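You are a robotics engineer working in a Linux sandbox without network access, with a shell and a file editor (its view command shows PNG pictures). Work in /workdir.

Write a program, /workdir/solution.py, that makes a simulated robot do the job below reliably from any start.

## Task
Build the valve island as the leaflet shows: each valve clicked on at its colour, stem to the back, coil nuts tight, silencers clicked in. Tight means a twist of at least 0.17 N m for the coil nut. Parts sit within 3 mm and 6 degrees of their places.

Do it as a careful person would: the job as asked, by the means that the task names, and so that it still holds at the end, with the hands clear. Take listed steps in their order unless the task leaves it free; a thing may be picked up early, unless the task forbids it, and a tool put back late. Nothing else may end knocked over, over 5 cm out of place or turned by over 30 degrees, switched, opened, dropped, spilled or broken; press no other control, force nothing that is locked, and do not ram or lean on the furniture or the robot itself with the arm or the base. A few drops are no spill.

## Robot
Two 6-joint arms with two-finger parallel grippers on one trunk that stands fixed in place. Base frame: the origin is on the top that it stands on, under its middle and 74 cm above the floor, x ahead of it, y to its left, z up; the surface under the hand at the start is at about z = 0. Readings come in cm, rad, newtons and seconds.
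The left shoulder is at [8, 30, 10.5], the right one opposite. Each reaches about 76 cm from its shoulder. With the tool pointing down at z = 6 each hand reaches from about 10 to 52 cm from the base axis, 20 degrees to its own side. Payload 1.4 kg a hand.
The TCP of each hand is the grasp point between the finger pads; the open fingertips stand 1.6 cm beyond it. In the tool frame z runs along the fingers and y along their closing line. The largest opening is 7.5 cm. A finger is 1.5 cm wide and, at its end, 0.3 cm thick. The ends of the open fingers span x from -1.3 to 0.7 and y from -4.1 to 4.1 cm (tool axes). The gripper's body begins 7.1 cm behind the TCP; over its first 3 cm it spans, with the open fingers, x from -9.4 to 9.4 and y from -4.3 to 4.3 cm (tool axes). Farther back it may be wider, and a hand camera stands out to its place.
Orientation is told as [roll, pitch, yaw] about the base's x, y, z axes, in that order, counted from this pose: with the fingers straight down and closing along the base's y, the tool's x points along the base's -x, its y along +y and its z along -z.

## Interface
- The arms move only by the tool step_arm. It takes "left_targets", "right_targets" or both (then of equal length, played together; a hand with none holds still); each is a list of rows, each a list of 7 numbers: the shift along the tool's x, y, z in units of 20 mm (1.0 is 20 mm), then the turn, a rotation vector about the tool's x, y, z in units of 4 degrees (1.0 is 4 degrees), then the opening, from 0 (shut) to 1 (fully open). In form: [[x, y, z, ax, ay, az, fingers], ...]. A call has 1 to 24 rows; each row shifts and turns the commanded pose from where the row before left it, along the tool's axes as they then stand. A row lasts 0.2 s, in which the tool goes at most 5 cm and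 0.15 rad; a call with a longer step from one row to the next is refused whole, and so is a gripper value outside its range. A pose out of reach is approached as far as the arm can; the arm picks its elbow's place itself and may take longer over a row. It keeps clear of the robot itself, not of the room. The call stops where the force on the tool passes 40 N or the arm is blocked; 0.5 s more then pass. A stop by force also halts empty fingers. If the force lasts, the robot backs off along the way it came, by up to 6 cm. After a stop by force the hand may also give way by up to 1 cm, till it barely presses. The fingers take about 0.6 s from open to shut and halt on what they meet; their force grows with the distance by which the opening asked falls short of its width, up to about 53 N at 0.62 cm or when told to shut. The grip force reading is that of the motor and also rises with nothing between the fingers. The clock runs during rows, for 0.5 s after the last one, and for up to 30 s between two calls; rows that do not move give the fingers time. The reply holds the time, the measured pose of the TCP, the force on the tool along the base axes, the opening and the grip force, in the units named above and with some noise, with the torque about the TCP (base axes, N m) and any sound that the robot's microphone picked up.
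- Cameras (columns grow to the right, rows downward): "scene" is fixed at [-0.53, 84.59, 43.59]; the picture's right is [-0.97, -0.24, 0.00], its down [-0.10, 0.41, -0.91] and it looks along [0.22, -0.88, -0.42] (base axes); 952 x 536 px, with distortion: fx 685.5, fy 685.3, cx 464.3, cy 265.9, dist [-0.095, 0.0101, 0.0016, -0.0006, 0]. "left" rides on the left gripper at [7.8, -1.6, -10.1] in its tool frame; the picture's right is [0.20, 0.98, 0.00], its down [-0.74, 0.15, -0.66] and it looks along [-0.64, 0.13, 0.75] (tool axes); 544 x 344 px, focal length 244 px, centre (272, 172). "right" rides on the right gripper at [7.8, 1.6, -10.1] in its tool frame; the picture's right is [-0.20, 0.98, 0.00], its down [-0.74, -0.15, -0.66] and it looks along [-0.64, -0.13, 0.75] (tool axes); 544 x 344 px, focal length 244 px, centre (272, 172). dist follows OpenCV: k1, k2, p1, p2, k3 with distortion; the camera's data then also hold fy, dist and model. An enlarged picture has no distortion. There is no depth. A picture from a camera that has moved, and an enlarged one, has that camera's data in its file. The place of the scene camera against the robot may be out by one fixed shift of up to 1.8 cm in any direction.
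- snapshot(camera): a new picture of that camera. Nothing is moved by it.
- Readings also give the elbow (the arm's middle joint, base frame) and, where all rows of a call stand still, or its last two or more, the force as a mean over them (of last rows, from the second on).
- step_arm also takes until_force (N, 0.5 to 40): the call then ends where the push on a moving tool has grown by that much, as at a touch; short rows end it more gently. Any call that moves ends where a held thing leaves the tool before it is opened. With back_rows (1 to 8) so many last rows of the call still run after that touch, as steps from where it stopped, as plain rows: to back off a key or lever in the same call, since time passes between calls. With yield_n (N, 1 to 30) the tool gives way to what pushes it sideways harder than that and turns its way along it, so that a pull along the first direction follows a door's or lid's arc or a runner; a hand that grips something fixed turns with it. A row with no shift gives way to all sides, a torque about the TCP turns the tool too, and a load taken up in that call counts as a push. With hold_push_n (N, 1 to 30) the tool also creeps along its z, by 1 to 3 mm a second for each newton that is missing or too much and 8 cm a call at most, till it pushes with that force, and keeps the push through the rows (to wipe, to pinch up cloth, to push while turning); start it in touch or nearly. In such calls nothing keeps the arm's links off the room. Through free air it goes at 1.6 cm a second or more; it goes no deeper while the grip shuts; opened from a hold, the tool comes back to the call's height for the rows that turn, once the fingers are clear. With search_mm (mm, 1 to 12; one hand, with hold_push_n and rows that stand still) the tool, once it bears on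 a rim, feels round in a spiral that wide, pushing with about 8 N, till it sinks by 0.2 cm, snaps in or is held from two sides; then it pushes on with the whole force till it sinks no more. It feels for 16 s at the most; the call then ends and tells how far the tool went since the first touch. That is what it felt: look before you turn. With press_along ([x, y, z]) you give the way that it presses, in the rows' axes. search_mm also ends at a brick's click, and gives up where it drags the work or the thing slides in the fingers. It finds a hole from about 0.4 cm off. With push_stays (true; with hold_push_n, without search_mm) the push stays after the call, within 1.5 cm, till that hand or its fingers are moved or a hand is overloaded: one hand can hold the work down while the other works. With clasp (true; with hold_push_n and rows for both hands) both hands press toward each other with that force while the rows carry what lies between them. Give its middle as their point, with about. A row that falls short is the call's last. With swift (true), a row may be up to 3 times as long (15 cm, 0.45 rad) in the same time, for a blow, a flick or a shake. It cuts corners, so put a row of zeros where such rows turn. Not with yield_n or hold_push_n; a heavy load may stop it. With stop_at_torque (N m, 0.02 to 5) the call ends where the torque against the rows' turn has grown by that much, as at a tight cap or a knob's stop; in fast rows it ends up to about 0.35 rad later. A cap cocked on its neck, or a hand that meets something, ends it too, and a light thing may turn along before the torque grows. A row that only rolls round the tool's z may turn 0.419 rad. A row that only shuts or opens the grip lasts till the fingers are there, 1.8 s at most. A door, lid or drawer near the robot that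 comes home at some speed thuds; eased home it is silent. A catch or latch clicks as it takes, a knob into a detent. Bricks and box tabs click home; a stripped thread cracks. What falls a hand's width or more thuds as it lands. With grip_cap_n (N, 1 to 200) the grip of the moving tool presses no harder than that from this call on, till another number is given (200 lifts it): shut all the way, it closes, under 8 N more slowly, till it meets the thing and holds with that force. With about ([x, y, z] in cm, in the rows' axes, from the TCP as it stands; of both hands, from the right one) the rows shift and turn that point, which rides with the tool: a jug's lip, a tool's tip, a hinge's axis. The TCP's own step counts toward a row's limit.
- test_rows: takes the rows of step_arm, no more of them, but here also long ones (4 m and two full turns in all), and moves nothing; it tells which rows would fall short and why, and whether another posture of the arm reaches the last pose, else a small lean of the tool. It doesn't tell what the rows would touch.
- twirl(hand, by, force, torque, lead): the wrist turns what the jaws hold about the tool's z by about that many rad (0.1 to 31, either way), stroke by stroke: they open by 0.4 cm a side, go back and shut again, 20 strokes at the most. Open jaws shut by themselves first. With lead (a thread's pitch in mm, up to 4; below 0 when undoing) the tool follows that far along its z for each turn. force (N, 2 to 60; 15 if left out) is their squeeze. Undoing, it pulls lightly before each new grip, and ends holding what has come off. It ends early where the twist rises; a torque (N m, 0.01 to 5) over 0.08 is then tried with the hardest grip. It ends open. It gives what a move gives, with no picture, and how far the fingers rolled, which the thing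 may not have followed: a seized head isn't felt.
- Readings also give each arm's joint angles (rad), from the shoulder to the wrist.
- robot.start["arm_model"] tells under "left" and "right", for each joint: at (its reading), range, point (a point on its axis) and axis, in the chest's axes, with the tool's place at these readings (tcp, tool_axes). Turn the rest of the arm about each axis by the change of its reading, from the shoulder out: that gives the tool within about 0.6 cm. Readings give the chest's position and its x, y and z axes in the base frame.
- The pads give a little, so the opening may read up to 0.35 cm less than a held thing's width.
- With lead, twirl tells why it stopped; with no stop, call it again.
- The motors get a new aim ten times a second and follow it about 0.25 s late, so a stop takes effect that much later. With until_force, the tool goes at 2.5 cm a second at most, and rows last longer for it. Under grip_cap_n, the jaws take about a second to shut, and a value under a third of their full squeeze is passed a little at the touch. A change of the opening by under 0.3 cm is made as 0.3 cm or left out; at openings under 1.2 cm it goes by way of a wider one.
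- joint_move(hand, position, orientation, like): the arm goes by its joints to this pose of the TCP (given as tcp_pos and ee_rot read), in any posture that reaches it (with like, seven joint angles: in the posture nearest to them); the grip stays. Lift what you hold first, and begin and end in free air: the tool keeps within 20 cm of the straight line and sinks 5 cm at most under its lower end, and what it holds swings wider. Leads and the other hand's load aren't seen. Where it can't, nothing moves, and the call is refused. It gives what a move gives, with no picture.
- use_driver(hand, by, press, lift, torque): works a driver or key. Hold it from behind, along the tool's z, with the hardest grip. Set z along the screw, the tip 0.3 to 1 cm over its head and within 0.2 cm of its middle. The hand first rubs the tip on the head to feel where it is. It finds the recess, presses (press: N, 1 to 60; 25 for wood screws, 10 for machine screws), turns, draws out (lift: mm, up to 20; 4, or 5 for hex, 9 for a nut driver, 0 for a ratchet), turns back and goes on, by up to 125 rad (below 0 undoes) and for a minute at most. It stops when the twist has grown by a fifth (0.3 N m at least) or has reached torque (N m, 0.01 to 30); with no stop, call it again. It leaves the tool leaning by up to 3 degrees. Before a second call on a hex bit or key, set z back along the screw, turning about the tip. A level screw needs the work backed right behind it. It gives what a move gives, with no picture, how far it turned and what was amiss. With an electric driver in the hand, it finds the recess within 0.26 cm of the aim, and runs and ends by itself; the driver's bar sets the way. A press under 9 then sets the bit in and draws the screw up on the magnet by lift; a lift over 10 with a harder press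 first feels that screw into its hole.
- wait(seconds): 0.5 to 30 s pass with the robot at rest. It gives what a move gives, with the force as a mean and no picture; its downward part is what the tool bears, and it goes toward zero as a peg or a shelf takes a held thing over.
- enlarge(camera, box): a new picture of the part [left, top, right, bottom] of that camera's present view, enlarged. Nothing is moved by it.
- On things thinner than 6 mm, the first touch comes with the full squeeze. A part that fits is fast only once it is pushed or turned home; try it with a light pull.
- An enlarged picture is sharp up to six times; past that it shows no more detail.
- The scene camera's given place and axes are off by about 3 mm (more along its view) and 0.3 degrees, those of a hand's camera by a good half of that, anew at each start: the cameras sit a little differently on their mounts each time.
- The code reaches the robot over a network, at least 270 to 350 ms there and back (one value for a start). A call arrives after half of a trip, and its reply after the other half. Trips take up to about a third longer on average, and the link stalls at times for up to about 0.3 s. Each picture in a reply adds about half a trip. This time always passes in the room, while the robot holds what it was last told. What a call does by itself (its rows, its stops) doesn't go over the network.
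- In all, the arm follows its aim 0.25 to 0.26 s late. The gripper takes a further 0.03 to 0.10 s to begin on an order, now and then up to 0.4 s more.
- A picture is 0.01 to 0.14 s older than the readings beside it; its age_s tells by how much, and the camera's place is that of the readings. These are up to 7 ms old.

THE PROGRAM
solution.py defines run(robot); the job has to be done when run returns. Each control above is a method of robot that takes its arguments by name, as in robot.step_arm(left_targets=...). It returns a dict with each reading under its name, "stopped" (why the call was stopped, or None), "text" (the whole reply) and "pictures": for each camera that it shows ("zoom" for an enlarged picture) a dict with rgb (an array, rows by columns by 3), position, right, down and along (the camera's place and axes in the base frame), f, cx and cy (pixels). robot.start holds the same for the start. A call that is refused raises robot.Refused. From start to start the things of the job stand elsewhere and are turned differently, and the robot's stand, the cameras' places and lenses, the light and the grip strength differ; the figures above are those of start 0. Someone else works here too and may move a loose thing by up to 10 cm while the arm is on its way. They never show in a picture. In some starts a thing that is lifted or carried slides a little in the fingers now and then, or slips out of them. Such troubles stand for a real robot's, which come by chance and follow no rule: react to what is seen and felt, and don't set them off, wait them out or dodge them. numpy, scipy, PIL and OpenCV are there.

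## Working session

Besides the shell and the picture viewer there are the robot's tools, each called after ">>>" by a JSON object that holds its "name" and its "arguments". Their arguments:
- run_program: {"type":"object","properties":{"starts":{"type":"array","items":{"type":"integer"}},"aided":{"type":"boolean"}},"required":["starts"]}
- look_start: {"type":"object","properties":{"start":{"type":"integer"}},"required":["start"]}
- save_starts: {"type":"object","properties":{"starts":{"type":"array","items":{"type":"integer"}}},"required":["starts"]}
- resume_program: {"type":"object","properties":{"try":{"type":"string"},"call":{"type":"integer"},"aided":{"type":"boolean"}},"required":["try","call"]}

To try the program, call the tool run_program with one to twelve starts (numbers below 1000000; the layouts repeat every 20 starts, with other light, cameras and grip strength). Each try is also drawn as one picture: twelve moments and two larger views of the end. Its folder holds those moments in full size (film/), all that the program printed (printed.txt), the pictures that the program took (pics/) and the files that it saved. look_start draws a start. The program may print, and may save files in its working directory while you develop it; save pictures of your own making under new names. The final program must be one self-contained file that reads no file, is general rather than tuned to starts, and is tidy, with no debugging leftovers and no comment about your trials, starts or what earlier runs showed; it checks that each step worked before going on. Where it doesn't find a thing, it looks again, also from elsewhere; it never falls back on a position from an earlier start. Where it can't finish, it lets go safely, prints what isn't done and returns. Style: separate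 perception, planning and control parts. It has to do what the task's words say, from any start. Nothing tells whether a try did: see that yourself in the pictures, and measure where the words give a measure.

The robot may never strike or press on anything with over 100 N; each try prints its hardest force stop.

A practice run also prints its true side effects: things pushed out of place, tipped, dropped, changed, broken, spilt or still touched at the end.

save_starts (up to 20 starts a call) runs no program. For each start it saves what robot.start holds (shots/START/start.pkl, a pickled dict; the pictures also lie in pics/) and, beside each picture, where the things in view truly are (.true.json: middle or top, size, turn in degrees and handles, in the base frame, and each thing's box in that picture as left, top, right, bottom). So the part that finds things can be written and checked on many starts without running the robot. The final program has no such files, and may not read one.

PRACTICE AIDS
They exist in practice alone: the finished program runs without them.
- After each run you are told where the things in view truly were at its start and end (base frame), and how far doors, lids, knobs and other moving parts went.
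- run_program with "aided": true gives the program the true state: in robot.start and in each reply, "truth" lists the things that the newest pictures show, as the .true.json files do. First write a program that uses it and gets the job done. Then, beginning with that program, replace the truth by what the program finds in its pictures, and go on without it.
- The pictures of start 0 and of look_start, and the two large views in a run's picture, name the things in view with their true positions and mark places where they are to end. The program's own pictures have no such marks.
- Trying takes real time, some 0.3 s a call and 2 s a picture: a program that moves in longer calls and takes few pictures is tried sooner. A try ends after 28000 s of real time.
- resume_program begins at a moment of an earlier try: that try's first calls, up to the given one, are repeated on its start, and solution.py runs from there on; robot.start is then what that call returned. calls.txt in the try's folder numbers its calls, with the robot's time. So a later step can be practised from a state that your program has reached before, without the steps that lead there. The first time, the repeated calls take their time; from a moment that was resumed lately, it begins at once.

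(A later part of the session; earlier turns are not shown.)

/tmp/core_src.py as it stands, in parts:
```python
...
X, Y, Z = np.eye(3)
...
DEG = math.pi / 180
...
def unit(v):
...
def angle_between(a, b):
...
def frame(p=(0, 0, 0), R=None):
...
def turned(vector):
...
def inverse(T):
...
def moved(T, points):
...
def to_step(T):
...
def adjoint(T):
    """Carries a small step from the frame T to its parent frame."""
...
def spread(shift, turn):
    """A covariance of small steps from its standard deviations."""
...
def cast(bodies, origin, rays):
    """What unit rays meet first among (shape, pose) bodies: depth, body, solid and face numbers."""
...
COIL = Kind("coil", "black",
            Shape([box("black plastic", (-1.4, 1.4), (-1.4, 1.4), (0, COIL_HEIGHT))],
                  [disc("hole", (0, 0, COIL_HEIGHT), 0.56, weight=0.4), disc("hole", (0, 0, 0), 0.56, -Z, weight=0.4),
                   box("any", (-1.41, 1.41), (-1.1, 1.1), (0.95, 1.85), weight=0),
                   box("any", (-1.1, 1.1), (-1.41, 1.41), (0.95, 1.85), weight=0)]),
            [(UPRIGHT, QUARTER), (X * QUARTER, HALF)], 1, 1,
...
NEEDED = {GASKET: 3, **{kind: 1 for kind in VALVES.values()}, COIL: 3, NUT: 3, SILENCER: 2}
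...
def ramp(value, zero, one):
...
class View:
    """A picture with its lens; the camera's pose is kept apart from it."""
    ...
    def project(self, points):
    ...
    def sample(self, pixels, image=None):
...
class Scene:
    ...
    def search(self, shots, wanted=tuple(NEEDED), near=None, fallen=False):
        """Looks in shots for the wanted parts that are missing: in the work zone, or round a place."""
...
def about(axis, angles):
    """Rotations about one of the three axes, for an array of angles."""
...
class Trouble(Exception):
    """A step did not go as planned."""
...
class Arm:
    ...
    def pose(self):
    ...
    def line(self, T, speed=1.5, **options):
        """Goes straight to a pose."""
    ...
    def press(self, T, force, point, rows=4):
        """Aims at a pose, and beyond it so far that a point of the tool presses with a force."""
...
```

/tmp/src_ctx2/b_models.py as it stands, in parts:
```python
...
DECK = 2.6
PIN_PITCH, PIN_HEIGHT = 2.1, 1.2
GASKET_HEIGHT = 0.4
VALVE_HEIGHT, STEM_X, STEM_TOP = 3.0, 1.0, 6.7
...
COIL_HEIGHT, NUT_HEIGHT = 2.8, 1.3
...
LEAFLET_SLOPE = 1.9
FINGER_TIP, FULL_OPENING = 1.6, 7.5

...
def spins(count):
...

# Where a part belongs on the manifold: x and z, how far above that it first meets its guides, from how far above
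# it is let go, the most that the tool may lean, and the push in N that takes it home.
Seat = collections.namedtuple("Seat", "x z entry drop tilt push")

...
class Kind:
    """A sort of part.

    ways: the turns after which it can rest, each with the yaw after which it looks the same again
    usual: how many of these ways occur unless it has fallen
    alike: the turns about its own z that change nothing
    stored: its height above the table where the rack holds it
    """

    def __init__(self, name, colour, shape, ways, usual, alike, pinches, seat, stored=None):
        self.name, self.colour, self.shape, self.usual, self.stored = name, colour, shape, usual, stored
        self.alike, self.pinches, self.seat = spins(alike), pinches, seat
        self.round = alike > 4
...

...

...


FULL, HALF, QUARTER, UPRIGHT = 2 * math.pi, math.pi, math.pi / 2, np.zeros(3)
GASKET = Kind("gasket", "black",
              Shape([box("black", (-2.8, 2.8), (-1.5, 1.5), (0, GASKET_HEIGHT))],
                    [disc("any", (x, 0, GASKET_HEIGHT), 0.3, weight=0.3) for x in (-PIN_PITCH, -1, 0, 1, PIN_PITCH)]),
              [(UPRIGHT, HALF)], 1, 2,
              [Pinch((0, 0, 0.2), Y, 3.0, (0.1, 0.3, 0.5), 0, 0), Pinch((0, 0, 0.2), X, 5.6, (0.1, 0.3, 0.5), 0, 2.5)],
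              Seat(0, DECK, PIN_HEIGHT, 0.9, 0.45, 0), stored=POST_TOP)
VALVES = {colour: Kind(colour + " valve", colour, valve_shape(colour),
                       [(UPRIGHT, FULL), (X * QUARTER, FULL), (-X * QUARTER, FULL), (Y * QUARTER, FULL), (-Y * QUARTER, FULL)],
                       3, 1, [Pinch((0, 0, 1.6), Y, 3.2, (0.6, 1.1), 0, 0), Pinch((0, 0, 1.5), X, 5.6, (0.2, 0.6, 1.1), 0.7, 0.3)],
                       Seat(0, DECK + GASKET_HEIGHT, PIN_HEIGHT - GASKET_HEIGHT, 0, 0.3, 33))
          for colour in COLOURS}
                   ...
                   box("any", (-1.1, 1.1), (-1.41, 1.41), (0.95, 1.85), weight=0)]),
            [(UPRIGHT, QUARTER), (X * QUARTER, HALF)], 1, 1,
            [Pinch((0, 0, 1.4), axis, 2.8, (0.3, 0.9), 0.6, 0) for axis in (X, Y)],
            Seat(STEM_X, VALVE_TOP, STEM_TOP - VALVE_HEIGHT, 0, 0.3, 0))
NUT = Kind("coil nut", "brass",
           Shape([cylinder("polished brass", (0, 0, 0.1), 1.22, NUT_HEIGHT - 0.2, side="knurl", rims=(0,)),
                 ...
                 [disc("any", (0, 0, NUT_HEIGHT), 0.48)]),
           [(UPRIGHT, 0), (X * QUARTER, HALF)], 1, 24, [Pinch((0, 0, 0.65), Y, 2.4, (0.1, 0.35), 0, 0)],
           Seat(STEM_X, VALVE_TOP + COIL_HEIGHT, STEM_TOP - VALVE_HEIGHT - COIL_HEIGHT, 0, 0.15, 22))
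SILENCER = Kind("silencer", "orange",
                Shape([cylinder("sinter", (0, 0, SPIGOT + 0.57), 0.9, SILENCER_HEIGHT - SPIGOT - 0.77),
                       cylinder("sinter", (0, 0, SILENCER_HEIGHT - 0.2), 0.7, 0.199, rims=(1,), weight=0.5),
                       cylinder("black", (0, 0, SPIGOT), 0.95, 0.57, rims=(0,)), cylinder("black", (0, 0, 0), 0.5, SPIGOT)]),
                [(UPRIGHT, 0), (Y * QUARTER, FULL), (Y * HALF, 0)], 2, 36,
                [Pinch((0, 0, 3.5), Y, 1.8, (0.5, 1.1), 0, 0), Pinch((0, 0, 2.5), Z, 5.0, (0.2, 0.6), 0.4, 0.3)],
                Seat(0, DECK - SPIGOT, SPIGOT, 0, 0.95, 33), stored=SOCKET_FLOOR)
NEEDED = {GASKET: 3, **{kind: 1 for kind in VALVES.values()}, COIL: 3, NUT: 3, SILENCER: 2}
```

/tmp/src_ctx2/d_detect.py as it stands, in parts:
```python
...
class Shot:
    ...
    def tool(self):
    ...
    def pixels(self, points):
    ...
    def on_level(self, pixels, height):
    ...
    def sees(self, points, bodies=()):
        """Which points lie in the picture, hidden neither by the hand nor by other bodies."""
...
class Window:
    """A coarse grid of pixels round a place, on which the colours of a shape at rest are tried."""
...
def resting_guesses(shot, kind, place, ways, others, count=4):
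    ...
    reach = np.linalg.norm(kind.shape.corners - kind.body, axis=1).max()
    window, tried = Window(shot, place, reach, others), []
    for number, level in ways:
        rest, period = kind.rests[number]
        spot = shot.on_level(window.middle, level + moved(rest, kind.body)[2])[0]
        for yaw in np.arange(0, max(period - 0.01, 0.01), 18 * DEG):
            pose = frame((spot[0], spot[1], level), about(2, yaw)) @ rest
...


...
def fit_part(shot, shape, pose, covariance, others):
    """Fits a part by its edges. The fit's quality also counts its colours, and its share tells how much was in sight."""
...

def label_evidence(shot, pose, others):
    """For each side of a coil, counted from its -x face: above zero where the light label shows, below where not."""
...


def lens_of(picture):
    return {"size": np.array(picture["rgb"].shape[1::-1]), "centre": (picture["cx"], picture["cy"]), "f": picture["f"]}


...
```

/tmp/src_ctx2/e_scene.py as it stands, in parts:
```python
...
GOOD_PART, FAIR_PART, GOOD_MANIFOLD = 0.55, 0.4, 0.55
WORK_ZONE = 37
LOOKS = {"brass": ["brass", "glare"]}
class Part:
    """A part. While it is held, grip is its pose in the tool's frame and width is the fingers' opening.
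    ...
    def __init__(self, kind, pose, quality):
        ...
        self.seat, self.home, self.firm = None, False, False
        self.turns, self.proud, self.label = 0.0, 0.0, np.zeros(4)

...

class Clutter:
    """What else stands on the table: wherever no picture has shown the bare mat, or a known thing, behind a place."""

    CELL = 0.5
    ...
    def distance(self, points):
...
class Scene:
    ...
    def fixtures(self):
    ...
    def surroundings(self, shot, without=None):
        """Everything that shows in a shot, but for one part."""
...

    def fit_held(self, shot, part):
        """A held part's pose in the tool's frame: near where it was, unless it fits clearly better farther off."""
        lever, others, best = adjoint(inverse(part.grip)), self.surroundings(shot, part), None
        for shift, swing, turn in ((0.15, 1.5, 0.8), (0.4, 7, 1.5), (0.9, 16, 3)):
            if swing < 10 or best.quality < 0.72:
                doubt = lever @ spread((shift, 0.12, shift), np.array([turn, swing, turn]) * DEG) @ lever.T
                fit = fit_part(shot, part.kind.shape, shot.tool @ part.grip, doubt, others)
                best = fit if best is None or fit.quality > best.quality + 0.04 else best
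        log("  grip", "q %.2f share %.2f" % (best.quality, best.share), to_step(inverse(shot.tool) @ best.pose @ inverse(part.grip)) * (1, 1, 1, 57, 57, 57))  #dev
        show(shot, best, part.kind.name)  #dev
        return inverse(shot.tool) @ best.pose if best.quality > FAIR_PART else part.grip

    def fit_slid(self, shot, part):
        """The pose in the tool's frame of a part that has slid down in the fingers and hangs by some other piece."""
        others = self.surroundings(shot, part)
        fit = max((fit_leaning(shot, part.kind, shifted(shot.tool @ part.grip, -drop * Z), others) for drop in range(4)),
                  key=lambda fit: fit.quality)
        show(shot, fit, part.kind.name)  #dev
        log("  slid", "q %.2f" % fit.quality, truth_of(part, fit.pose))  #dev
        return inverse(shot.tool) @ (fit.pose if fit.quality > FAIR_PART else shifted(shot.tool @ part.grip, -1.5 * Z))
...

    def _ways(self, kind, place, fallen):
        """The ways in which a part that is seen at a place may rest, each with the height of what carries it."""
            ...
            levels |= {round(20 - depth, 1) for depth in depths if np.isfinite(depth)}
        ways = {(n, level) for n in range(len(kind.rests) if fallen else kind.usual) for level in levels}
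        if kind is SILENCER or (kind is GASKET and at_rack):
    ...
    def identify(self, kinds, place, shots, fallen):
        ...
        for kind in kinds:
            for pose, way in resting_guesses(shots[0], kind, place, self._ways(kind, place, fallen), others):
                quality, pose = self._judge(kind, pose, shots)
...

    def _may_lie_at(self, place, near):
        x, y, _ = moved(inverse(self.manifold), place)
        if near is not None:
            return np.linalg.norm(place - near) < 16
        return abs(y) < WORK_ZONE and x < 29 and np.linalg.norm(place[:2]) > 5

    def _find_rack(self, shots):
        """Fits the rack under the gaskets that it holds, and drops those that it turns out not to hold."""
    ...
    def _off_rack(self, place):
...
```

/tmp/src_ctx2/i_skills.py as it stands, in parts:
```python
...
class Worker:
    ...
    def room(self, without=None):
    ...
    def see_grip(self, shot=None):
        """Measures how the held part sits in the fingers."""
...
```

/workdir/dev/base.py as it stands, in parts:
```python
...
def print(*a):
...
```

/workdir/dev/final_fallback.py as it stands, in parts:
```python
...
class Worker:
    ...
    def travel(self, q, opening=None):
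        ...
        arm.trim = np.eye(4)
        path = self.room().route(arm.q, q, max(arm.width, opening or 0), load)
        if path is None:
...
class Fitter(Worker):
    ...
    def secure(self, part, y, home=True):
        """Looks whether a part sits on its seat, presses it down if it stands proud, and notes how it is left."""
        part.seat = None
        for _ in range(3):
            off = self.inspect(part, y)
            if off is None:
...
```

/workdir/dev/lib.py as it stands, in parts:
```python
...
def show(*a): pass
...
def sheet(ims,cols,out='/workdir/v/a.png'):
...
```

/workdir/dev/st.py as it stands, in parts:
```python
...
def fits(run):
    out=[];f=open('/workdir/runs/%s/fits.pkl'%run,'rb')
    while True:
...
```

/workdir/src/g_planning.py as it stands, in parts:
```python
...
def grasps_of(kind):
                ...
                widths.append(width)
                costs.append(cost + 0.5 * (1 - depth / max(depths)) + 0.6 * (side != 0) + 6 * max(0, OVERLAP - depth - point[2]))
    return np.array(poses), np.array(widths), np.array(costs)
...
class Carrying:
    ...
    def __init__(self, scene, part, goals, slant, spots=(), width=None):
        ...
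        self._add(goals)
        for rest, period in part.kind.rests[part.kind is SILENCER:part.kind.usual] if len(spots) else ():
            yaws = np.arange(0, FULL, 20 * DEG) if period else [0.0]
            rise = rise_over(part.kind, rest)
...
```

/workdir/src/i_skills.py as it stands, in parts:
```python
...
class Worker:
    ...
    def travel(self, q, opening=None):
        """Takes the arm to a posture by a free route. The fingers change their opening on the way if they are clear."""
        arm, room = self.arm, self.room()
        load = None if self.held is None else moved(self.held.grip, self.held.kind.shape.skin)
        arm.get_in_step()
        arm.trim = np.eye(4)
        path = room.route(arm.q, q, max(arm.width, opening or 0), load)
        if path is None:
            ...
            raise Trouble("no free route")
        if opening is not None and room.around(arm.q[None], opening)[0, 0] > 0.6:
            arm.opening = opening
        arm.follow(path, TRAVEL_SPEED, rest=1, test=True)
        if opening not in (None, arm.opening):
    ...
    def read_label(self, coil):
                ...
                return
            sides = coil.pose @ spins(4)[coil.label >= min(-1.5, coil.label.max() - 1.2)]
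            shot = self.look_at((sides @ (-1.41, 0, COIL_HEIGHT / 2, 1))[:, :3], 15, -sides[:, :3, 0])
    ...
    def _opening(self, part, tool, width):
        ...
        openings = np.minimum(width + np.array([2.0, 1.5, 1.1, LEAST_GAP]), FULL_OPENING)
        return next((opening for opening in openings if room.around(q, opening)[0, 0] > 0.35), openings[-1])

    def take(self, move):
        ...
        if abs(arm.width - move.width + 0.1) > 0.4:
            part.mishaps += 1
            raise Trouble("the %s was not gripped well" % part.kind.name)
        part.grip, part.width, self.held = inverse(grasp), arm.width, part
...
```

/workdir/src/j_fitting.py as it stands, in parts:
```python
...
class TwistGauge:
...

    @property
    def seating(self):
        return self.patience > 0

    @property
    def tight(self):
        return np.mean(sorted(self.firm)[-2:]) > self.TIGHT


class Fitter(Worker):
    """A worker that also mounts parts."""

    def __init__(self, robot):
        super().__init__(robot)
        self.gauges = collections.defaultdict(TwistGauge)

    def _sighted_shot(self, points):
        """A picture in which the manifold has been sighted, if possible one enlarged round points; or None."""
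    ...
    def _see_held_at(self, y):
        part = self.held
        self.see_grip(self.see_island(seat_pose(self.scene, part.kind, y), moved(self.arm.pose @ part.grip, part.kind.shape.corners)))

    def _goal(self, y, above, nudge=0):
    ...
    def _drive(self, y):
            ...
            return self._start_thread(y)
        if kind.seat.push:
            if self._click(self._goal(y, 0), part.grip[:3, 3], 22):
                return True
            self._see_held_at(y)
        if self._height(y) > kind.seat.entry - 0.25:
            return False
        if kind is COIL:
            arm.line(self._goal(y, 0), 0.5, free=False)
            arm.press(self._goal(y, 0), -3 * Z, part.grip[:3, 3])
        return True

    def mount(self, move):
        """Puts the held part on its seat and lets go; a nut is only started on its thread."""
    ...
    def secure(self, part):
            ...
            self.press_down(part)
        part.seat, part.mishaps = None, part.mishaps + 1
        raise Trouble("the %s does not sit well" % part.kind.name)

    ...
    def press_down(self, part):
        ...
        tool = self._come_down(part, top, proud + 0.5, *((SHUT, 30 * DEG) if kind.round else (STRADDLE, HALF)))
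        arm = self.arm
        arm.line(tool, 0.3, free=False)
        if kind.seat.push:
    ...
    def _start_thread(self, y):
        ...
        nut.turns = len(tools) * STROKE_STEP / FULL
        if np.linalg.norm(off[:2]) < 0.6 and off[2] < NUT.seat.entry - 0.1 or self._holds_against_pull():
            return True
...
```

```bash
cd /workdir/dev; cat > g1.py <<'E'
# manifold-relative places of parts in all layouts
from rp import *
for s in range(20):
    runs=[r for r in sorted(glob.glob('/workdir/runs/0[45]*_start*')) if int(r.split('start')[1])%20==s and os.path.exists(r+'/state_survey.pkl')]
    if not runs: print(s,'none');continue
    w=state(os.path.basename(runs[-1]),'survey');M=w.scene.manifold
    T=truth(s);P=[(t[0],t[1]) for t in T if t[0] in [k.name for k in NEEDED]]
    L=moved(inverse(M),[p for _,p in P]);O=moved(inverse(M),[t[1] for t in T if t[0] not in [k.name for k in NEEDED]] or [(0,0,0)])
    print(s,M[:2,3].round(1),'x',L[:,0].min().round(1),L[:,0].max().round(1),'y',L[:,1].min().round(1),L[:,1].max().round(1),len(P),'others y',sorted(set(O[:,1].round().tolist())))
E
python g1.py | cut -c1-140
for k in valve silencer; do echo $k; grep -h -B0 -A12 "take.*$k.*-> [-0-9]" ../runs/05*/log.txt | grep -E "push" | grep False | awk '{print $5,$6,$7,$8,$9}' | tr -d '[]' | awk '{print $1,$4}' | sort -n | awk '{a[$1]=a[$1]" "$2} END{for(k in a) print k,a[k]}' | sort -n | cut -c1-200; done
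```

```text
0 [24.1 12.6] x -10.5 19.1 y -25.0 27.6 13 others y [-50.0]
1 [24.2 17.4] x -11.1 19.3 y -18.6 28.0 13 others y [-52.0, -49.0]
2 [29.2 12.9] x -9.6 19.0 y -22.1 23.1 14 others y [-52.0, -50.0]
3 [24.3  3. ] x -13.8 20.0 y -24.0 21.2 12 others y [-50.0, -37.0, 38.0, 42.0]
4 [29.2 -2.2] x -8.4 19.9 y -24.1 30.3 14 others y [38.0, 43.0]
5 [24.3 -7.3] x -21.6 22.6 y -19.8 31.7 14 others y [38.0, 43.0]
6 [29.3 -2.2] x -16.0 21.1 y -23.3 28.8 14 others y [38.0, 43.0]
7 [29.2 -2.1] x -12.8 19.1 y -22.1 22.3 14 others y [38.0, 43.0]
8 [29.1  7.7] x -17.6 19.1 y -22.9 23.5 14 others y [-52.0, -37.0]
9 [29.1 -2.2] x -18.6 19.2 y -19.9 29.6 14 others y [38.0, 42.0]
10 [24.3  7.9] x -13.0 18.9 y -22.5 21.5 14 others y [-50.0, -37.0]
11 [19.2 -2.3] x -13.4 22.7 y -21.7 24.5 13 others y [38.0, 43.0, 48.0]
12 [29.1 -2.3] x -15.6 19.2 y -19.2 25.5 14 others y [38.0, 43.0]
13 none
14 none
15 [29.1  7.8] x -6.3 22.7 y -14.9 28.8 14 others y [-52.0, 38.0]
16 [29.4  8. ] x -11.2 24.7 y -19.3 19.4 14 others y [-52.0, -37.0]
17 none
18 none
19 none
valve
10  0.13 0.15 0.18 0.2 0.21 0.21 0.21 0.22 0.23 0.23 0.23 0.24 0.24 0.25 0.26 0.27 0.27 0.31 0.35 0.35 0.37 0.38 0.39 0.39 0.39 0.42 0.45 0.47 0.59
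13  -0.04 0.08 0.09 0.09 0.12 0.13 0.13 0.15 0.16 0.17 0.17 0.18 0.19 0.2 0.2 0.21 0.21 0.22 0.24 0.25 0.27 0.3 0.33 0.36 0.37 0.37 0.41 0.43 0.56
16  -0.17 0.01 0.01 0.08 0.08 0.08 0.1 0.11 0.12 0.13 0.15 0.15 0.16 0.2 0.21 0.26 0.39 0.4 0.54
19  -0.08 0.45
22  0.34
silencer
10  -0.13 -0.14 -0.15 -0.19 -0.19 -0.21 -0.22 -0.23 -0.29 -0.31 -1.94 0.03 0.04 0.09 0.12 0.13 0.21
13  -0.18 -0.18 -0.2 -0.24 -0.24 -0.26 -0.28 -0.3 -0.33
```

```bash
cd /workdir/dev; cat > g2.py <<'E'
# crops of located coils, with faces rectified
from rp import *
out=[]
for run in ['052_start104','052_start25','052_start100','052_start102','052_start103','052_start108','052_start110','052_start29']:
    F=[f for f in fits(run) if f['name']=='coil']
    F=F if run.endswith('104') else F[:1]
    for f in F[-14:]:
        pic_=dict(f['pic']);pic_['rgb']=cv2.imdecode(pic_['rgb'],1);v=View(pic_,f['balance']);L=inverse(f['camera'])@f['pose']
        c=v.project(moved(L,COIL.body));r=2.6*v.f/moved(L,COIL.body)[2]
        g=c+np.stack(np.meshgrid(*[np.linspace(r,-r,150)]*2),-1);im=v.sample(g,pic_['rgb'])[:,:,::-1].copy()
        im=(255*(im/255.)**.7).astype(np.uint8)
        out.append(label(im,'%s %d %.2f'%(run[9:],f['n'],f['q'])))
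sheet(out,7)
E
python g2.py
```

```text
(no output)
```

View /workdir/v/a.png

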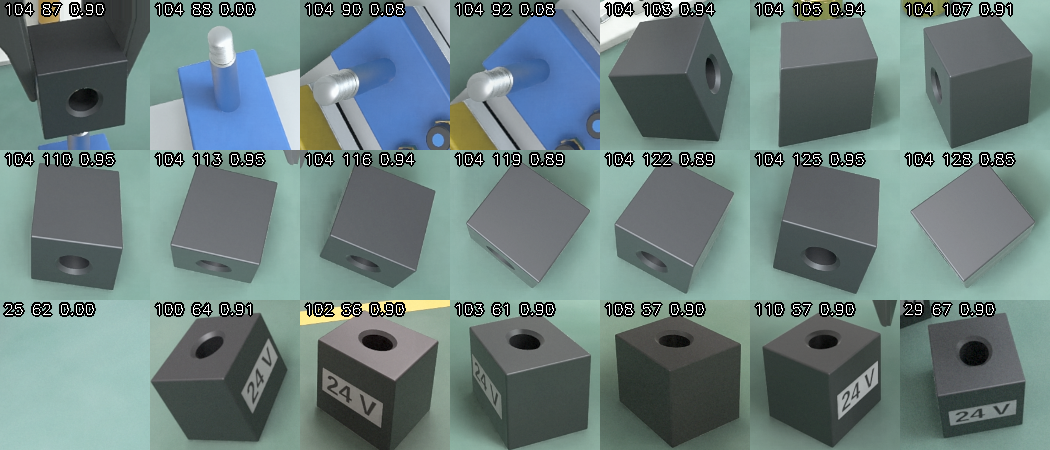

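```bash
cd /workdir/dev; cat > g3.py <<'E'
from rp import *
A=[];H=[];store=[]
for d in sorted(glob.glob('/workdir/runs/05[0-2]*')):
    run=os.path.basename(d)
    if not os.path.exists(d+'/fits.pkl'): continue
    for f in fits(run):
        if f['name']!='coil' or f['q']<.7: continue
        if run=='052_start104' and f['n']>86: f['side']=True
        f['run']=run;store.append(f)
        if f.get('side'): continue
        pic_=dict(f['pic']);pic_['rgb']=cv2.imdecode(pic_['rgb'],1);v=View(pic_,f['balance']);L=inverse(f['camera'])@f['pose']
        u,w=np.meshgrid(np.linspace(1.4,-1.4,112),np.linspace(2.8,0,112));P=np.stack([0*u-1.41,u,w],-1)
        eye=inverse(L)[:3,3]
        if -unit(eye-(-1.4,0,1.4))[0]>.4 and f['pose'][2,3]<.5:
            g=v.sample(v.project(moved(L,P))).mean(2)
            if g[45:65,20:90].mean()>1.5*g[:20].mean(): A.append((g-g.mean())/g.std())
pickle.dump(store,open('/tmp/coils.pkl','wb'))
print(len(A),len(store));m=np.mean(A,0);m=(m-m.min())/np.ptp(m)
t=np.zeros((112,112),np.float32);t[38:74,12:100]=1;cv2.putText(t,'24 V',(19,66),cv2.FONT_HERSHEY_SIMPLEX,.98,0,3)
sheet([cv2.resize(np.dstack([x*255]*3).astype(np.uint8),None,fx=4,fy=4) for x in (m,t)],2)
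print(m[44:68].mean(0)[12:100:2].round(1))
E
python g3.py
```

```text
20 230
[0.7 0.9 0.9 0.9 0.8 0.6 0.5 0.5 0.6 0.5 0.5 0.6 0.8 0.9 0.8 0.7 0.6 0.6 0.6 0.4 0.2 0.4 0.8 0.9 1.  1.  1.  1.  0.9 0.8 0.6 0.5 0.5 0.7 0.8 0.7 0.5 0.5 0.6 0.8 0.9 1.
 1.  0.9]
```

View /workdir/v/a.png

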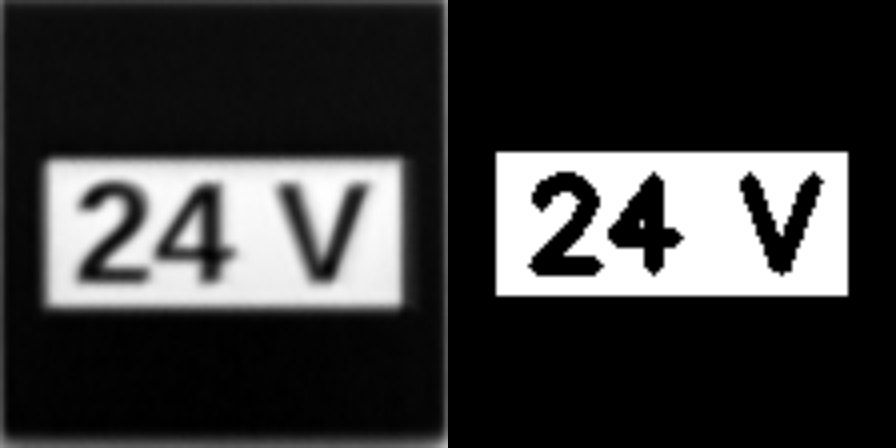

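```bash
cp -r /workdir/src /tmp/src_ctx3; cd /workdir/dev; cat > p1.py <<'E'
from sub import *
# ---- coil orientation
span('d_detect.py','def label_evidence','def lens_of','''def face_picture(shot, pose, across, up, others):
    """Grey values on a grid over the -x face of a coil, and the face's height in pixels; zero if it does not show well."""
    across, up = np.broadcast_arrays(across, up)
    points = moved(pose, COIL.body + np.stack([np.full(up.shape, -1.41), -across, up], -1))
    facing = -pose[:3, 0] @ unit(shot.camera[:3, 3] - points.mean((0, 1)))
    shows = facing > 0.15 and shot.sees(points.reshape(-1, 3)[::up.size // 50 + 1], others).mean() > 0.9
    height = np.linalg.norm(np.ptp(shot.pixels(moved(pose, [(-1.41, 0, 0), (-1.41, 0, COIL_HEIGHT)])), axis=0))
    return shot.view.sample(shot.pixels(points)).mean(2) + 0.03, height * shows, ramp(facing, 0.15, 0.35)


def label_evidence(shot, pose, others):
    """Above zero if a coil's -x face shows the light label, the more so with its text upright; below zero if it does not."""
    grey, height, square = face_picture(shot, pose, np.linspace(-0.9, 0.9, 13), np.c_[[-1.05, -0.9, -0.25, 0, 0.25, 0.9, 1.05]], others)
    light = np.clip((np.percentile(grey[2:5], 70) / np.median(grey[[0, 1, 5, 6]]) - 1.4) / 0.3, -1, 2)
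    upright = 0.0
    if light > 0.5 and height > 25:
        text = cv2.putText(np.zeros((30, 80), np.float32), "24 V", (2, 26), cv2.FONT_HERSHEY_SIMPLEX, 0.98, 1, 3)
        text = cv2.GaussianBlur(text, (0, 0), 2)
        grey = face_picture(shot, pose, np.linspace(-1, 1, 80), np.c_[np.linspace(0.37, -0.37, 30)], others)[0]
        upright = np.subtract(*(np.corrcoef(-grey.ravel(), way.ravel())[0, 1] for way in (text, text[::-1, ::-1])))
    return square * (ramp(height, 5, 21) * light + ramp(height, 25, 50) * np.clip(3 * upright, -1, 1))


def hole_evidence(shot, pose, others):
    """Above zero if a coil's -x face shows the mouth of its hole, below zero if that face is plain."""
    ring = np.outer((0.15, 0.3, 0.45, 0.9, 1.1), np.exp(1j * np.linspace(0, FULL, 16, endpoint=False)))
    grey, height, square = face_picture(shot, pose, ring.real, ring.imag, others)
    darkest, lightest = np.percentile(grey[:3], (15, 85)) / np.median(grey[3:])
    return square * ramp(height, 12, 30) * np.clip((0.85 - darkest) / 0.1, -1.5, 1.5 if lightest < 1.5 else 0)


def coil_evidence(shot, pose, others, upset):
    """How much a picture speaks for each of the turns of a cube being the one to a coil's true pose."""
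    if not upset:
        return np.array([label_evidence(shot, pose @ turn, others) for turn in CUBE[:4]] + [-9.0] * 20)
    ends = [frame(COIL.body) @ turned(Y * angle) @ frame(-COIL.body) for angle in (QUARTER, -QUARTER)]
    return np.array([label_evidence(shot, pose @ turn, others) + sum(hole_evidence(shot, pose @ turn @ end, others) for end in ends)
                     for turn in CUBE])


''')
sub('b_models.py','''NUT = Kind(''','''CUBE = np.array([frame(COIL.body) @ turned(tip) @ spin @ frame(-COIL.body) for tip in TIPS for spin in spins(4)])
NUT = Kind(''')
sub('b_models.py','''GASKET = Kind(''','''TIPS = (UPRIGHT, X * QUARTER, -X * QUARTER, Y * QUARTER, -Y * QUARTER, X * HALF)
GASKET = Kind(''')
E
python p1.py; cat > g4.py <<'E'
from rp import *
class S(Shot):
    def __init__(s,f):
        p=dict(f['pic']);p['rgb']=cv2.imdecode(p['rgb'],1);s.view=View(p,f['balance']);s.f=f;s.width=f['width']
    camera=property(lambda s:s.f['camera']);tool=property(lambda s:s.f['tool'])
K={k.name:k for k in NEEDED};t=time.time();bad=0;tw=[];n=0
for f in pickle.load(open('/tmp/coils.pkl','rb')):
    s=S(f);oth=[(K[k].shape,p) for k,p in f['parts'] if np.linalg.norm(p[:3,3]-f['pose'][:3,3])>1.3]
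    e=coil_evidence(s,f['pose'],oth,True);n+=1
    up=e[:4].max();side=e[4:20].max();flip=e[20:].max()
    if f.get('side') or side>up-.3 or flip>up+.1: print(f['run'],f['n'],'side' if f.get('side') else '','z %.1f'%f['pose'][2,3],'up %.1f side %.1f flip %.1f'%(up,side,flip))
    elif up>2.6: tw.append(up-flip)
print(n,(time.time()-t)/n,np.round(np.percentile(tw,[0,10,25,50,90]),2),len(tw))
E
python g4.py | tail -50
```

```text
051_start29 124  z 5.9 up 0.0 side 0.0 flip 0.0
051_start29 135  z 6.0 up 0.0 side 0.0 flip 0.0
052_start100 98  z 5.8 up 0.0 side -0.3 flip 0.0
052_start100 107  z 5.9 up 0.0 side 0.0 flip 0.0
052_start101 74  z 5.9 up 0.0 side 0.0 flip 0.0
052_start101 79  z 5.9 up 0.0 side 0.0 flip 0.0
052_start101 88  z 5.8 up 0.0 side 0.0 flip 0.0
052_start102 78  z 5.9 up 0.0 side 0.0 flip 0.0
052_start102 83  z 5.9 up 0.0 side 0.0 flip 0.0
052_start102 92  z 5.9 up 0.0 side 0.0 flip 0.0
052_start102 101  z 5.9 up 0.0 side -0.1 flip 0.0
052_start102 110  z 5.8 up 0.0 side 0.0 flip 0.0
052_start102 127  z 6.1 up 0.0 side 0.0 flip 0.0
052_start103 72  z 5.9 up 0.0 side 0.0 flip 0.0
052_start103 77  z 5.9 up 0.0 side 0.0 flip 0.0
052_start103 82  z 5.9 up 0.0 side 0.0 flip 0.0
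052_start103 100  z 5.9 up 0.0 side 0.0 flip 0.0
052_start104 78  z 6.7 up -1.5 side 1.5 flip -1.5
052_start104 83  z 5.9 up 0.0 side 0.0 flip 0.0
052_start104 84  z 6.7 up -1.2 side 1.5 flip -1.2
052_start104 85  z 12.2 up -1.5 side 1.5 flip -1.5
052_start104 86  z 10.9 up -0.8 side 1.5 flip -0.8
052_start104 87 side z 10.0 up -0.8 side 1.5 flip -0.8
052_start104 103 side z 1.4 up 1.5 side -1.1 flip 1.5
052_start104 105 side z 1.5 up 0.0 side -1.0 flip 0.0
052_start104 107 side z 1.6 up 0.5 side -1.1 flip 0.5
052_start104 110 side z 1.1 up 1.5 side 0.0 flip 1.5
052_start104 113 side z 1.0 up 0.4 side 0.0 flip 0.4
052_start104 116 side z 1.1 up 0.9 side 0.0 flip 0.9
052_start104 119 side z 1.1 up 0.0 side 0.0 flip 0.0
052_start104 122 side z 1.1 up 1.0 side 0.0 flip 1.0
052_start104 125 side z 1.1 up 1.5 side 0.0 flip 1.5
052_start104 128 side z 1.2 up 0.0 side 0.0 flip 0.0
052_start108 71  z 5.9 up 0.0 side 0.0 flip 0.0
052_start108 76  z 5.9 up 0.0 side 0.0 flip 0.0
052_start108 85  z 5.9 up 0.0 side 0.0 flip 0.0
052_start108 94  z 5.9 up 0.0 side -0.0 flip 0.0
052_start108 118  z 5.9 up 2.1 side 2.1 flip 1.9
052_start108 118  z 6.1 up 2.2 side 2.0 flip 1.8
052_start110 74  z 6.0 up 0.0 side 0.0 flip 0.0
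052_start110 87  z 5.9 up 0.0 side 0.0 flip 0.0
052_start110 105  z 5.9 up 0.0 side -0.3 flip 0.0
052_start110 116  z 6.1 up 2.2 side 2.1 flip 1.8
052_start111 74  z 5.9 up 0.0 side 0.0 flip 0.0
052_start111 79  z 5.9 up 0.0 side 0.0 flip 0.0
052_start111 88  z 5.9 up 0.0 side 0.0 flip 0.0
052_start111 106  z 5.9 up 0.0 side 0.0 flip 0.0
052_start29 91  z 5.9 up 0.0 side 0.0 flip 0.0
052_start29 100  z 5.9 up 0.0 side 0.0 flip 0.0
230 0.04192641092383343 [0.81 2.   2.   2.   2.  ] 91
```

```bash
cd /workdir/dev; grep -h TROUBLE ../runs/0[45]*/log.txt | sed 's/.*TROUBLE //; s/red\|blue\|yellow//; s/left\|right//' | sort | uniq -c | sort -rn | head -40; python - <<'E'
import glob,re,numpy as np,collections
D=collections.defaultdict(list)
for f in glob.glob('/workdir/runs/05*/log.txt'):
    k=None
    for l in open(f):
        m=re.search(r'\] take (.*?) (left|right)',l)
        if m: k=m[1].split()[-1]
        m=re.search(r'grip q ([\d.]+)',l)
        if m and k: D[k].append(float(m[1]))
for k,v in D.items(): print(k,len(v),np.percentile(v,[0,2,5,10,25,50,90]).round(2))
E
```

```text
      8 the  hand does not get to its place
      7 the  arm would meet the robot
      7 no coil can be gripped
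      7 no  valve can be gripped
      6 the gasket is not where it was
      6 a gasket was not found
      5 the coil nut is not where it was
      5 the  valve has moved
      4 the gasket has moved
      4 a silencer was not found
      4 a coil nut was not found
      3 the silencer has moved
      3 the manifold was not seen
      2 the silencer is not where it was
      2 the gasket was not gripped well
      2 the coil is not where it was
      2 the coil has moved
      2 the  arm was stopped: stopped in row 8 (right hand): the held thing left the tool; the commanded pose is now the measu one
      2 the  arm was stopped: stopped in row 8 (left hand): the held thing left the tool; the commanded pose is now the measu one
      1 the silencer was not gripped well
      1 the silencer does not sit well
      1 the gasket cannot be mounted from its grip
      1 the coil is not on its seat
      1 the coil does not sit well
      1 the  valve is not where it was
      1 the  arm was stopped: stopped in row 9 (right hand): the held thing left the tool; the commanded pose is now the measu one
      1 the  arm was stopped: stopped in row 9 (left hand): the held thing left the tool; the commanded pose is now the measu one
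      1 the  arm was stopped: stopped in row 7 (right hand): the held thing left the tool; the commanded pose is now the measu one
      1 the  arm was stopped: stopped in row 5 (left hand): the force on the tool passed its limit at 40 N (the readings are from after the stop); the commanded pose is now the measu one
      1 the  arm was stopped: stopped in row 20 (left hand): the arm was blocked (arm near the robot's body); the commanded pose is now the measu one
      1 the  arm was stopped: stopped in row 19 (right hand): the held thing left the tool; the commanded pose is now the measu one
      1 the  arm was stopped: stopped in row 14 (right hand): the held thing left the tool; the commanded pose is now the measu one
      1 a coil nut is not on its stem
      1 a coil has turned on its stem
gasket 109 [0.38 0.7  0.79 0.81 0.84 0.88 0.92]
valve 173 [0.58 0.77 0.8  0.81 0.83 0.85 0.88]
coil 103 [0.82 0.83 0.85 0.86 0.88 0.89 0.93]
nut 104 [0.7  0.79 0.81 0.84 0.86 0.88 0.91]
silencer 73 [0.54 0.63 0.64 0.69 0.76 0.86 0.89]
```

```bash
cd /workdir/dev; cat > p2.py <<'E'
from sub import *
# ---- models
sub('b_models.py','''# Where a part belongs on the manifold: x and z, how far above that it first meets its guides, from how far above
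# it is let go, the most that the tool may lean, and the push in N that takes it home.
Seat = collections.namedtuple("Seat", "x z entry drop tilt push")''','''# Where a part belongs on the manifold: x and z; how far above that it first meets its guides, is safely on them,
# and is meant to be let go; the most that the tool may lean; and the push in N that takes it home.
Seat = collections.namedtuple("Seat", "x z entry caught drop tilt push")''')
sub('b_models.py','Seat(0, DECK, PIN_HEIGHT, 0.9, 0.45, 0)','Seat(0, DECK, PIN_HEIGHT, 0.95, 0.9, 0.45, 0)')
sub('b_models.py','PIN_HEIGHT - GASKET_HEIGHT, 0, 0.3, 33)','PIN_HEIGHT - GASKET_HEIGHT, 0.55, 0, 0.3, 33)')
sub('b_models.py','STEM_TOP - VALVE_HEIGHT, 0, 0.3, 0)','STEM_TOP - VALVE_HEIGHT, 0.8, 0, 0.3, 0)')
sub('b_models.py','COIL_HEIGHT, 0, 0.15, 22)','COIL_HEIGHT, 0.8, 0, 0.15, 22)')
sub('b_models.py','SPIGOT, 0, 0.95, 33)','SPIGOT, 0.7, 0, 0.95, 33)')
sub('b_models.py','''    usual: how many of these ways occur unless it has fallen
''','''    usual: how many of these ways occur unless it has fallen
    steady: the numbers of the ways in which it may be set down
''')
sub('b_models.py','''ways, usual, alike, pinches, seat, stored=None):
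        self.name, self.colour, self.shape, self.usual, self.stored = name, colour, shape, usual, stored
''','''ways, usual, steady, alike, pinches, seat, stored=None):
        self.name, self.colour, self.shape, self.stored = name, colour, shape, stored
        self.usual, self.steady = usual, steady
''')
sub('b_models.py','[(UPRIGHT, HALF)], 1, 2,','[(UPRIGHT, HALF), (X * QUARTER, HALF)], 1, [0], 2,')
sub('b_models.py','''                       [(UPRIGHT, FULL), (X * QUARTER, FULL), (-X * QUARTER, FULL), (Y * QUARTER, FULL), (-Y * QUARTER, FULL)],
                       3, 1, [''','''                       [(tip, FULL) for tip in TIPS[:5]], 3, range(5), 1,
                       [''')
sub('b_models.py','[(UPRIGHT, QUARTER), (X * QUARTER, HALF)], 1, 1,','[(tip, QUARTER) for tip in TIPS], 1, range(6), 1,')
sub('b_models.py','[(UPRIGHT, 0), (X * QUARTER, HALF)], 1, 24,','[(UPRIGHT, 0), (X * QUARTER, HALF)], 1, [0], 24,')
sub('b_models.py','(Y * HALF, 0)], 2, 36,','(Y * HALF, 0)], 2, [1, 2], 36,')
sub('g_planning.py','''        for rest, period in part.kind.rests[part.kind is SILENCER:part.kind.usual] if len(spots) else ():
''','''        for rest, period in (part.kind.rests[n] for n in part.kind.steady if spots and (part.mishaps or n < part.kind.usual)):
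''')
sub('g_planning.py','0.5 * (1 - depth / max(depths))','0.8 * (1 - depth / max(depths))')
# ---- guesses on other levels
sub('d_detect.py','''    window, tried = Window(shot, place, reach, others), []
    for number, level in ways:
        rest, period = kind.rests[number]
        spot = shot.on_level(window.middle, level + moved(rest, kind.body)[2])[0]
''','''    pixel, tried = shot.pixels(place), []
    windows = {level: Window(shot, shot.on_level(pixel, max(place[2], level + 0.6))[0], reach, others) for _, level in ways}
    for number, level in ways:
        (rest, period), window = kind.rests[number], windows[level]
        spot = shot.on_level(pixel, level + moved(rest, kind.body)[2])[0]
''')
# ---- parts
span('e_scene.py','    @property\n    def label_known','\n\nclass Clutter','''    @property
    def label_known(self):
        """Whether a coil's pose beats all its turns; which way up it is does not count while the label faces down."""
        rivals = np.delete(self.label, [0, CUBE_FLIPPED] if self.pose[2, 0] > 0.7 else [0])
        return self.label[0] - rivals.max() > 1.2

    def weigh_label(self, shot, others):
        """Adds a picture's evidence on how a coil is turned, and gives it the likeliest pose."""
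        self.label += coil_evidence(shot, self.pose, others, self.mishaps)
        best = CUBE[self.label.argmax()]
        self.pose = self.pose @ best
        self.label = self.label[[np.abs(CUBE - best @ turn).sum((1, 2)).argmin() for turn in CUBE]]

    def upset(self):
        """Notes a mishap, after which the part may lie in any way."""
        self.mishaps, self.label = self.mishaps + 1, np.zeros(len(CUBE))
''')
sub('e_scene.py','0.0, 0.0, np.zeros(4)','0.0, 0.0, np.zeros(len(CUBE))')
sub('b_models.py','''NUT = Kind(''','''CUBE_FLIPPED = 20
NUT = Kind(''')
sub('e_scene.py','WORK_ZONE = 37','WORK_ZONE = 34')
span('e_scene.py','    def fit_held','    def fit_slid','''    def fit_held(self, shot, part):
        """A held part's pose in the tool's frame: near where it was, unless it fits clearly better farther off."""
        def fitted(swung, shift, swing, turn):
            grip = frame(PAD, about(1, swung * DEG)) @ frame(-PAD) @ part.grip
            lever = adjoint(inverse(grip))
            doubt = lever @ spread((shift, 0.12, shift), np.array([turn, swing, turn]) * DEG) @ lever.T
            return fit_part(shot, part.kind.shape, shot.tool @ grip, doubt, others)

        others = self.surroundings(shot, part)
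        best = fitted(0, 0.15, 1.5, 0.8)
        for starts, ranges, gain in (([0], (0.4, 7, 1.5), 0.04), ([0], (0.9, 16, 3), 0.04), ([20, -20, 40, -40, 60, -60], (0.6, 9, 2), 0.08)):
            if ranges[0] < 0.5 or best.quality < 0.74:
                fit = max((fitted(swung, *ranges) for swung in starts), key=lambda fit: fit.quality)
                best = fit if fit.quality > best.quality + gain else best
        log("  grip", "q %.2f share %.2f" % (best.quality, best.share), to_step(inverse(shot.tool) @ best.pose @ inverse(part.grip)) * (1, 1, 1, 57, 57, 57))  #dev
        show(shot, best, part.kind.name)  #dev
        return inverse(shot.tool) @ best.pose if best.quality > FAIR_PART else part.grip

''')
sub('b_models.py','FINGER_TIP, FULL_OPENING = 1.6, 7.5','FINGER_TIP, PAD, FULL_OPENING = 1.6, 0.9 * Z, 7.5')
span('e_scene.py','    def _ways','        ways = {','''    def _ways(self, kind, shot, place, fallen):
        """The ways in which a part that is seen at a place may rest, each with the height of what carries it."""
        at_rack = kind is GASKET if self.rack is None else self._off_rack(place) < 2.5
        levels = {0.0}
        if fallen:
            firm = [(p.kind.shape, p.pose) for p in self.parts if p.mounted] + self.fixtures()
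            for height, offset in itertools.product((1.5, 3.5, 7), (0 * X, X, -X, Y, -Y)):
                depth = cast(firm, shot.on_level(shot.pixels(place), height)[0] + offset + 10 * Z, -Z[None])[0][0]
                levels |= {round(height + 10 - depth, 1)} if 9.5 < depth < 12.5 else set()
''')
sub('e_scene.py','self._ways(kind, place, fallen)','self._ways(kind, shots[0], place, fallen)')
span('e_scene.py','    def _may_lie_at','    def _find_rack','''    def _may_lie_at(self, place, near):
        """Whether one of the job's parts may be at a place: in the work zone, or where the mat has been bare."""
        x, y, _ = moved(inverse(self.manifold), place)
        ours = (abs(y) < WORK_ZONE and x < 29) or self.clutter.distance(place[None])[0] > 0.5
        return ours and np.linalg.norm(place[:2]) > 5 and (near is None or np.linalg.norm(place - near) < 16)

''')
# ---- skills
sub('i_skills.py','''The fingers change their opening on the way if they are clear."""''','''The fingers change their opening once they are there."""''')
sub('i_skills.py','''        if opening is not None and room.around(arm.q[None], opening)[0, 0] > 0.6:
            arm.opening = opening
''','')
sub('i_skills.py','''        arm, room = self.arm, self.room()
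        load =''','''        arm = self.arm
        load =''')
sub('i_skills.py','path = room.route(','path = self.room().route(')
sub('i_skills.py','coil.pose @ spins(4)[coil.label >= min(-1.5, coil.label.max() - 1.2)]','coil.pose @ CUBE[coil.label >= min(-1.5, coil.label.max() - 1.2)]\n            sides = sides[sides[:, 2, 0] < 0.7]')
sub('i_skills.py','''        return next((opening for opening in openings if room.around(q, opening)[0, 0] > 0.35), openings[-1])
''','''        clear = np.array([room.around(q, opening)[0, 0] for opening in openings])
        return openings[np.argmax(clear >= min(0.35, clear.max() - 0.05))]
''')
sub('i_skills.py','''            part.mishaps += 1
            raise Trouble("the %s was not gripped well"''','''            part.upset()
            raise Trouble("the %s was not gripped well"''')
sub('j_fitting.py','''        part.seat, part.mishaps = None, part.mishaps + 1
''','''        part.seat = None
        part.upset()
''')
sub('j_fitting.py','''        part = self.held
        self.see_grip(self.see_island(seat_pose(self.scene, part.kind, y), moved(self.arm.pose @ part.grip, part.kind.shape.corners)))
''','''        part, grip = self.held, self.held.grip
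        self.see_grip(self.see_island(seat_pose(self.scene, part.kind, y), moved(self.arm.pose @ grip, part.kind.shape.corners)))
        if angle_between(grip[:3, 2], part.grip[:3, 2]) > 14 * DEG:
            raise Trouble("the %s has swung in the fingers" % part.kind.name)
''')
span('j_fitting.py','        if kind.seat.push:\n            if self._click(self._goal','    def mount','''        if kind.seat.push:
            if self._click(self._goal(y, 0), part.grip[:3, 3], 22):
                return True
            self._see_held_at(y)
        for height in (kind.seat.entry - 1.3, 0) if kind is COIL else ():
            if self._height(y) < height + 2.9:
                arm.line(self._goal(y, height), 0.5, free=False)
                arm.press(self._goal(y, height), -3 * Z, part.grip[:3, 3])
        return self._height(y) < kind.seat.caught

''')
sub('j_fitting.py','and off[2] < NUT.seat.entry - 0.1 or','and off[2] < NUT.seat.caught or')
E
python p2.py; cat > g5.py <<'E'
# replay of held silencer fits
from rp import *
def log(*a): print('   ',*a)
import lib
class S(Shot):
    def __init__(s,f):
        p=dict(f['pic']);p['rgb']=cv2.imdecode(p['rgb'],1);s.view=View(p,f['balance']);s.f=f;s.width=f['width']
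    camera=property(lambda s:s.f['camera']);tool=property(lambda s:s.f['tool'])
K={k.name:k for k in NEEDED}
for d in sorted(glob.glob('/workdir/runs/05[0-2]*')):
    run=os.path.basename(d)
    if not os.path.exists(d+'/fits.pkl') or not os.path.exists(d+'/state_survey.pkl'): continue
    w=None
    for f in fits(run):
        if f['name'] not in K or f['q']>.76 or f['width']>K[f['name']].pinches[-1].width+.3 or np.linalg.norm(moved(f['pose'],K[f['name']].body)-f['tool'][:3,3])>3 or f['width']<1: continue
        w=w or state(run,'survey');sc=w.scene;s=S(f)
        sc.parts=[Part(K[k],p,1) for k,p in f['parts'] if np.linalg.norm(p[:3,3]-f['pose'][:3,3])>2]
        part=Part(K[f['name']],f['pose'],1);part.grip=inverse(f['tool'])@f['pose'];sc.parts.append(part)
        g=sc.fit_held(s,part);q=fit_part(s,part.kind.shape,s.tool@g,spread(.02,.002),sc.surroundings(s,part)).quality
        print(run,f['n'],f['name'],'%.2f -> %.2f'%(f['q'],q),'swing %d'%(57*angle_between(g[:3,2],part.grip[:3,2])))
E
python g5.py | tail -45
```

```text
051_start29 137 silencer 0.63 -> 0.64 swing 0
051_start29 144 silencer 0.64 -> 0.63 swing 0
052_start100 109 silencer 0.74 -> 0.75 swing 0
052_start102 112 silencer 0.69 -> 0.69 swing 0
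052_start102 123 silencer 0.73 -> 0.74 swing 0
052_start103 111 silencer 0.70 -> 0.70 swing 0
052_start103 119 silencer 0.54 -> 0.54 swing 0
052_start107 25 gasket 0.28 -> 0.28 swing 0
052_start108 36 red valve 0.76 -> 0.76 swing 0
052_start108 105 silencer 0.67 -> 0.67 swing 0
052_start110 107 silencer 0.69 -> 0.68 swing 0
052_start110 112 silencer 0.73 -> 0.72 swing 0
052_start111 34 red valve 0.72 -> 0.73 swing 0
052_start111 116 silencer 0.75 -> 0.75 swing 0
052_start111 123 silencer 0.74 -> 0.74 swing 0
052_start25 51 blue valve 0.58 -> 0.60 swing 0
052_start25 113 coil nut 0.70 -> 0.71 swing 0
052_start25 127 silencer 0.72 -> 0.80 swing 13
052_start29 20 gasket 0.38 -> 0.67 swing 5
052_start29 21 gasket 0.43 -> 0.69 swing 4
052_start29 22 gasket 0.72 -> 0.73 swing 0
052_start29 30 gasket 0.70 -> 0.70 swing 0
052_start29 111 silencer 0.73 -> 0.74 swing 0
052_start29 118 silencer 0.70 -> 0.77 swing 13
052_start29 119 silencer 0.64 -> 0.82 swing 39
052_start29 120 silencer 0.64 -> 0.68 swing 1
052_start29 121 silencer 0.67 -> 0.82 swing 80
```

```bash
cd /workdir; python - <<'E'
import cv2,numpy as np
L=[('051_start29',137),('052_start103',119),('052_start25',51),('052_start29',20),('052_start25',127),('052_start108',105)]
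ims=[]
for r,n in L:
    im=cv2.imread('runs/%s/f%03d.jpg'%(r,n));cv2.putText(im,'%s %d'%(r,n),(3,14),0,.5,(255,255,255),1);ims.append(cv2.resize(im,(544,344)))
cv2.imwrite('v/a.png',np.vstack([np.hstack(ims[:3]),np.hstack(ims[3:])]))
E
```

```text
(no output)
```

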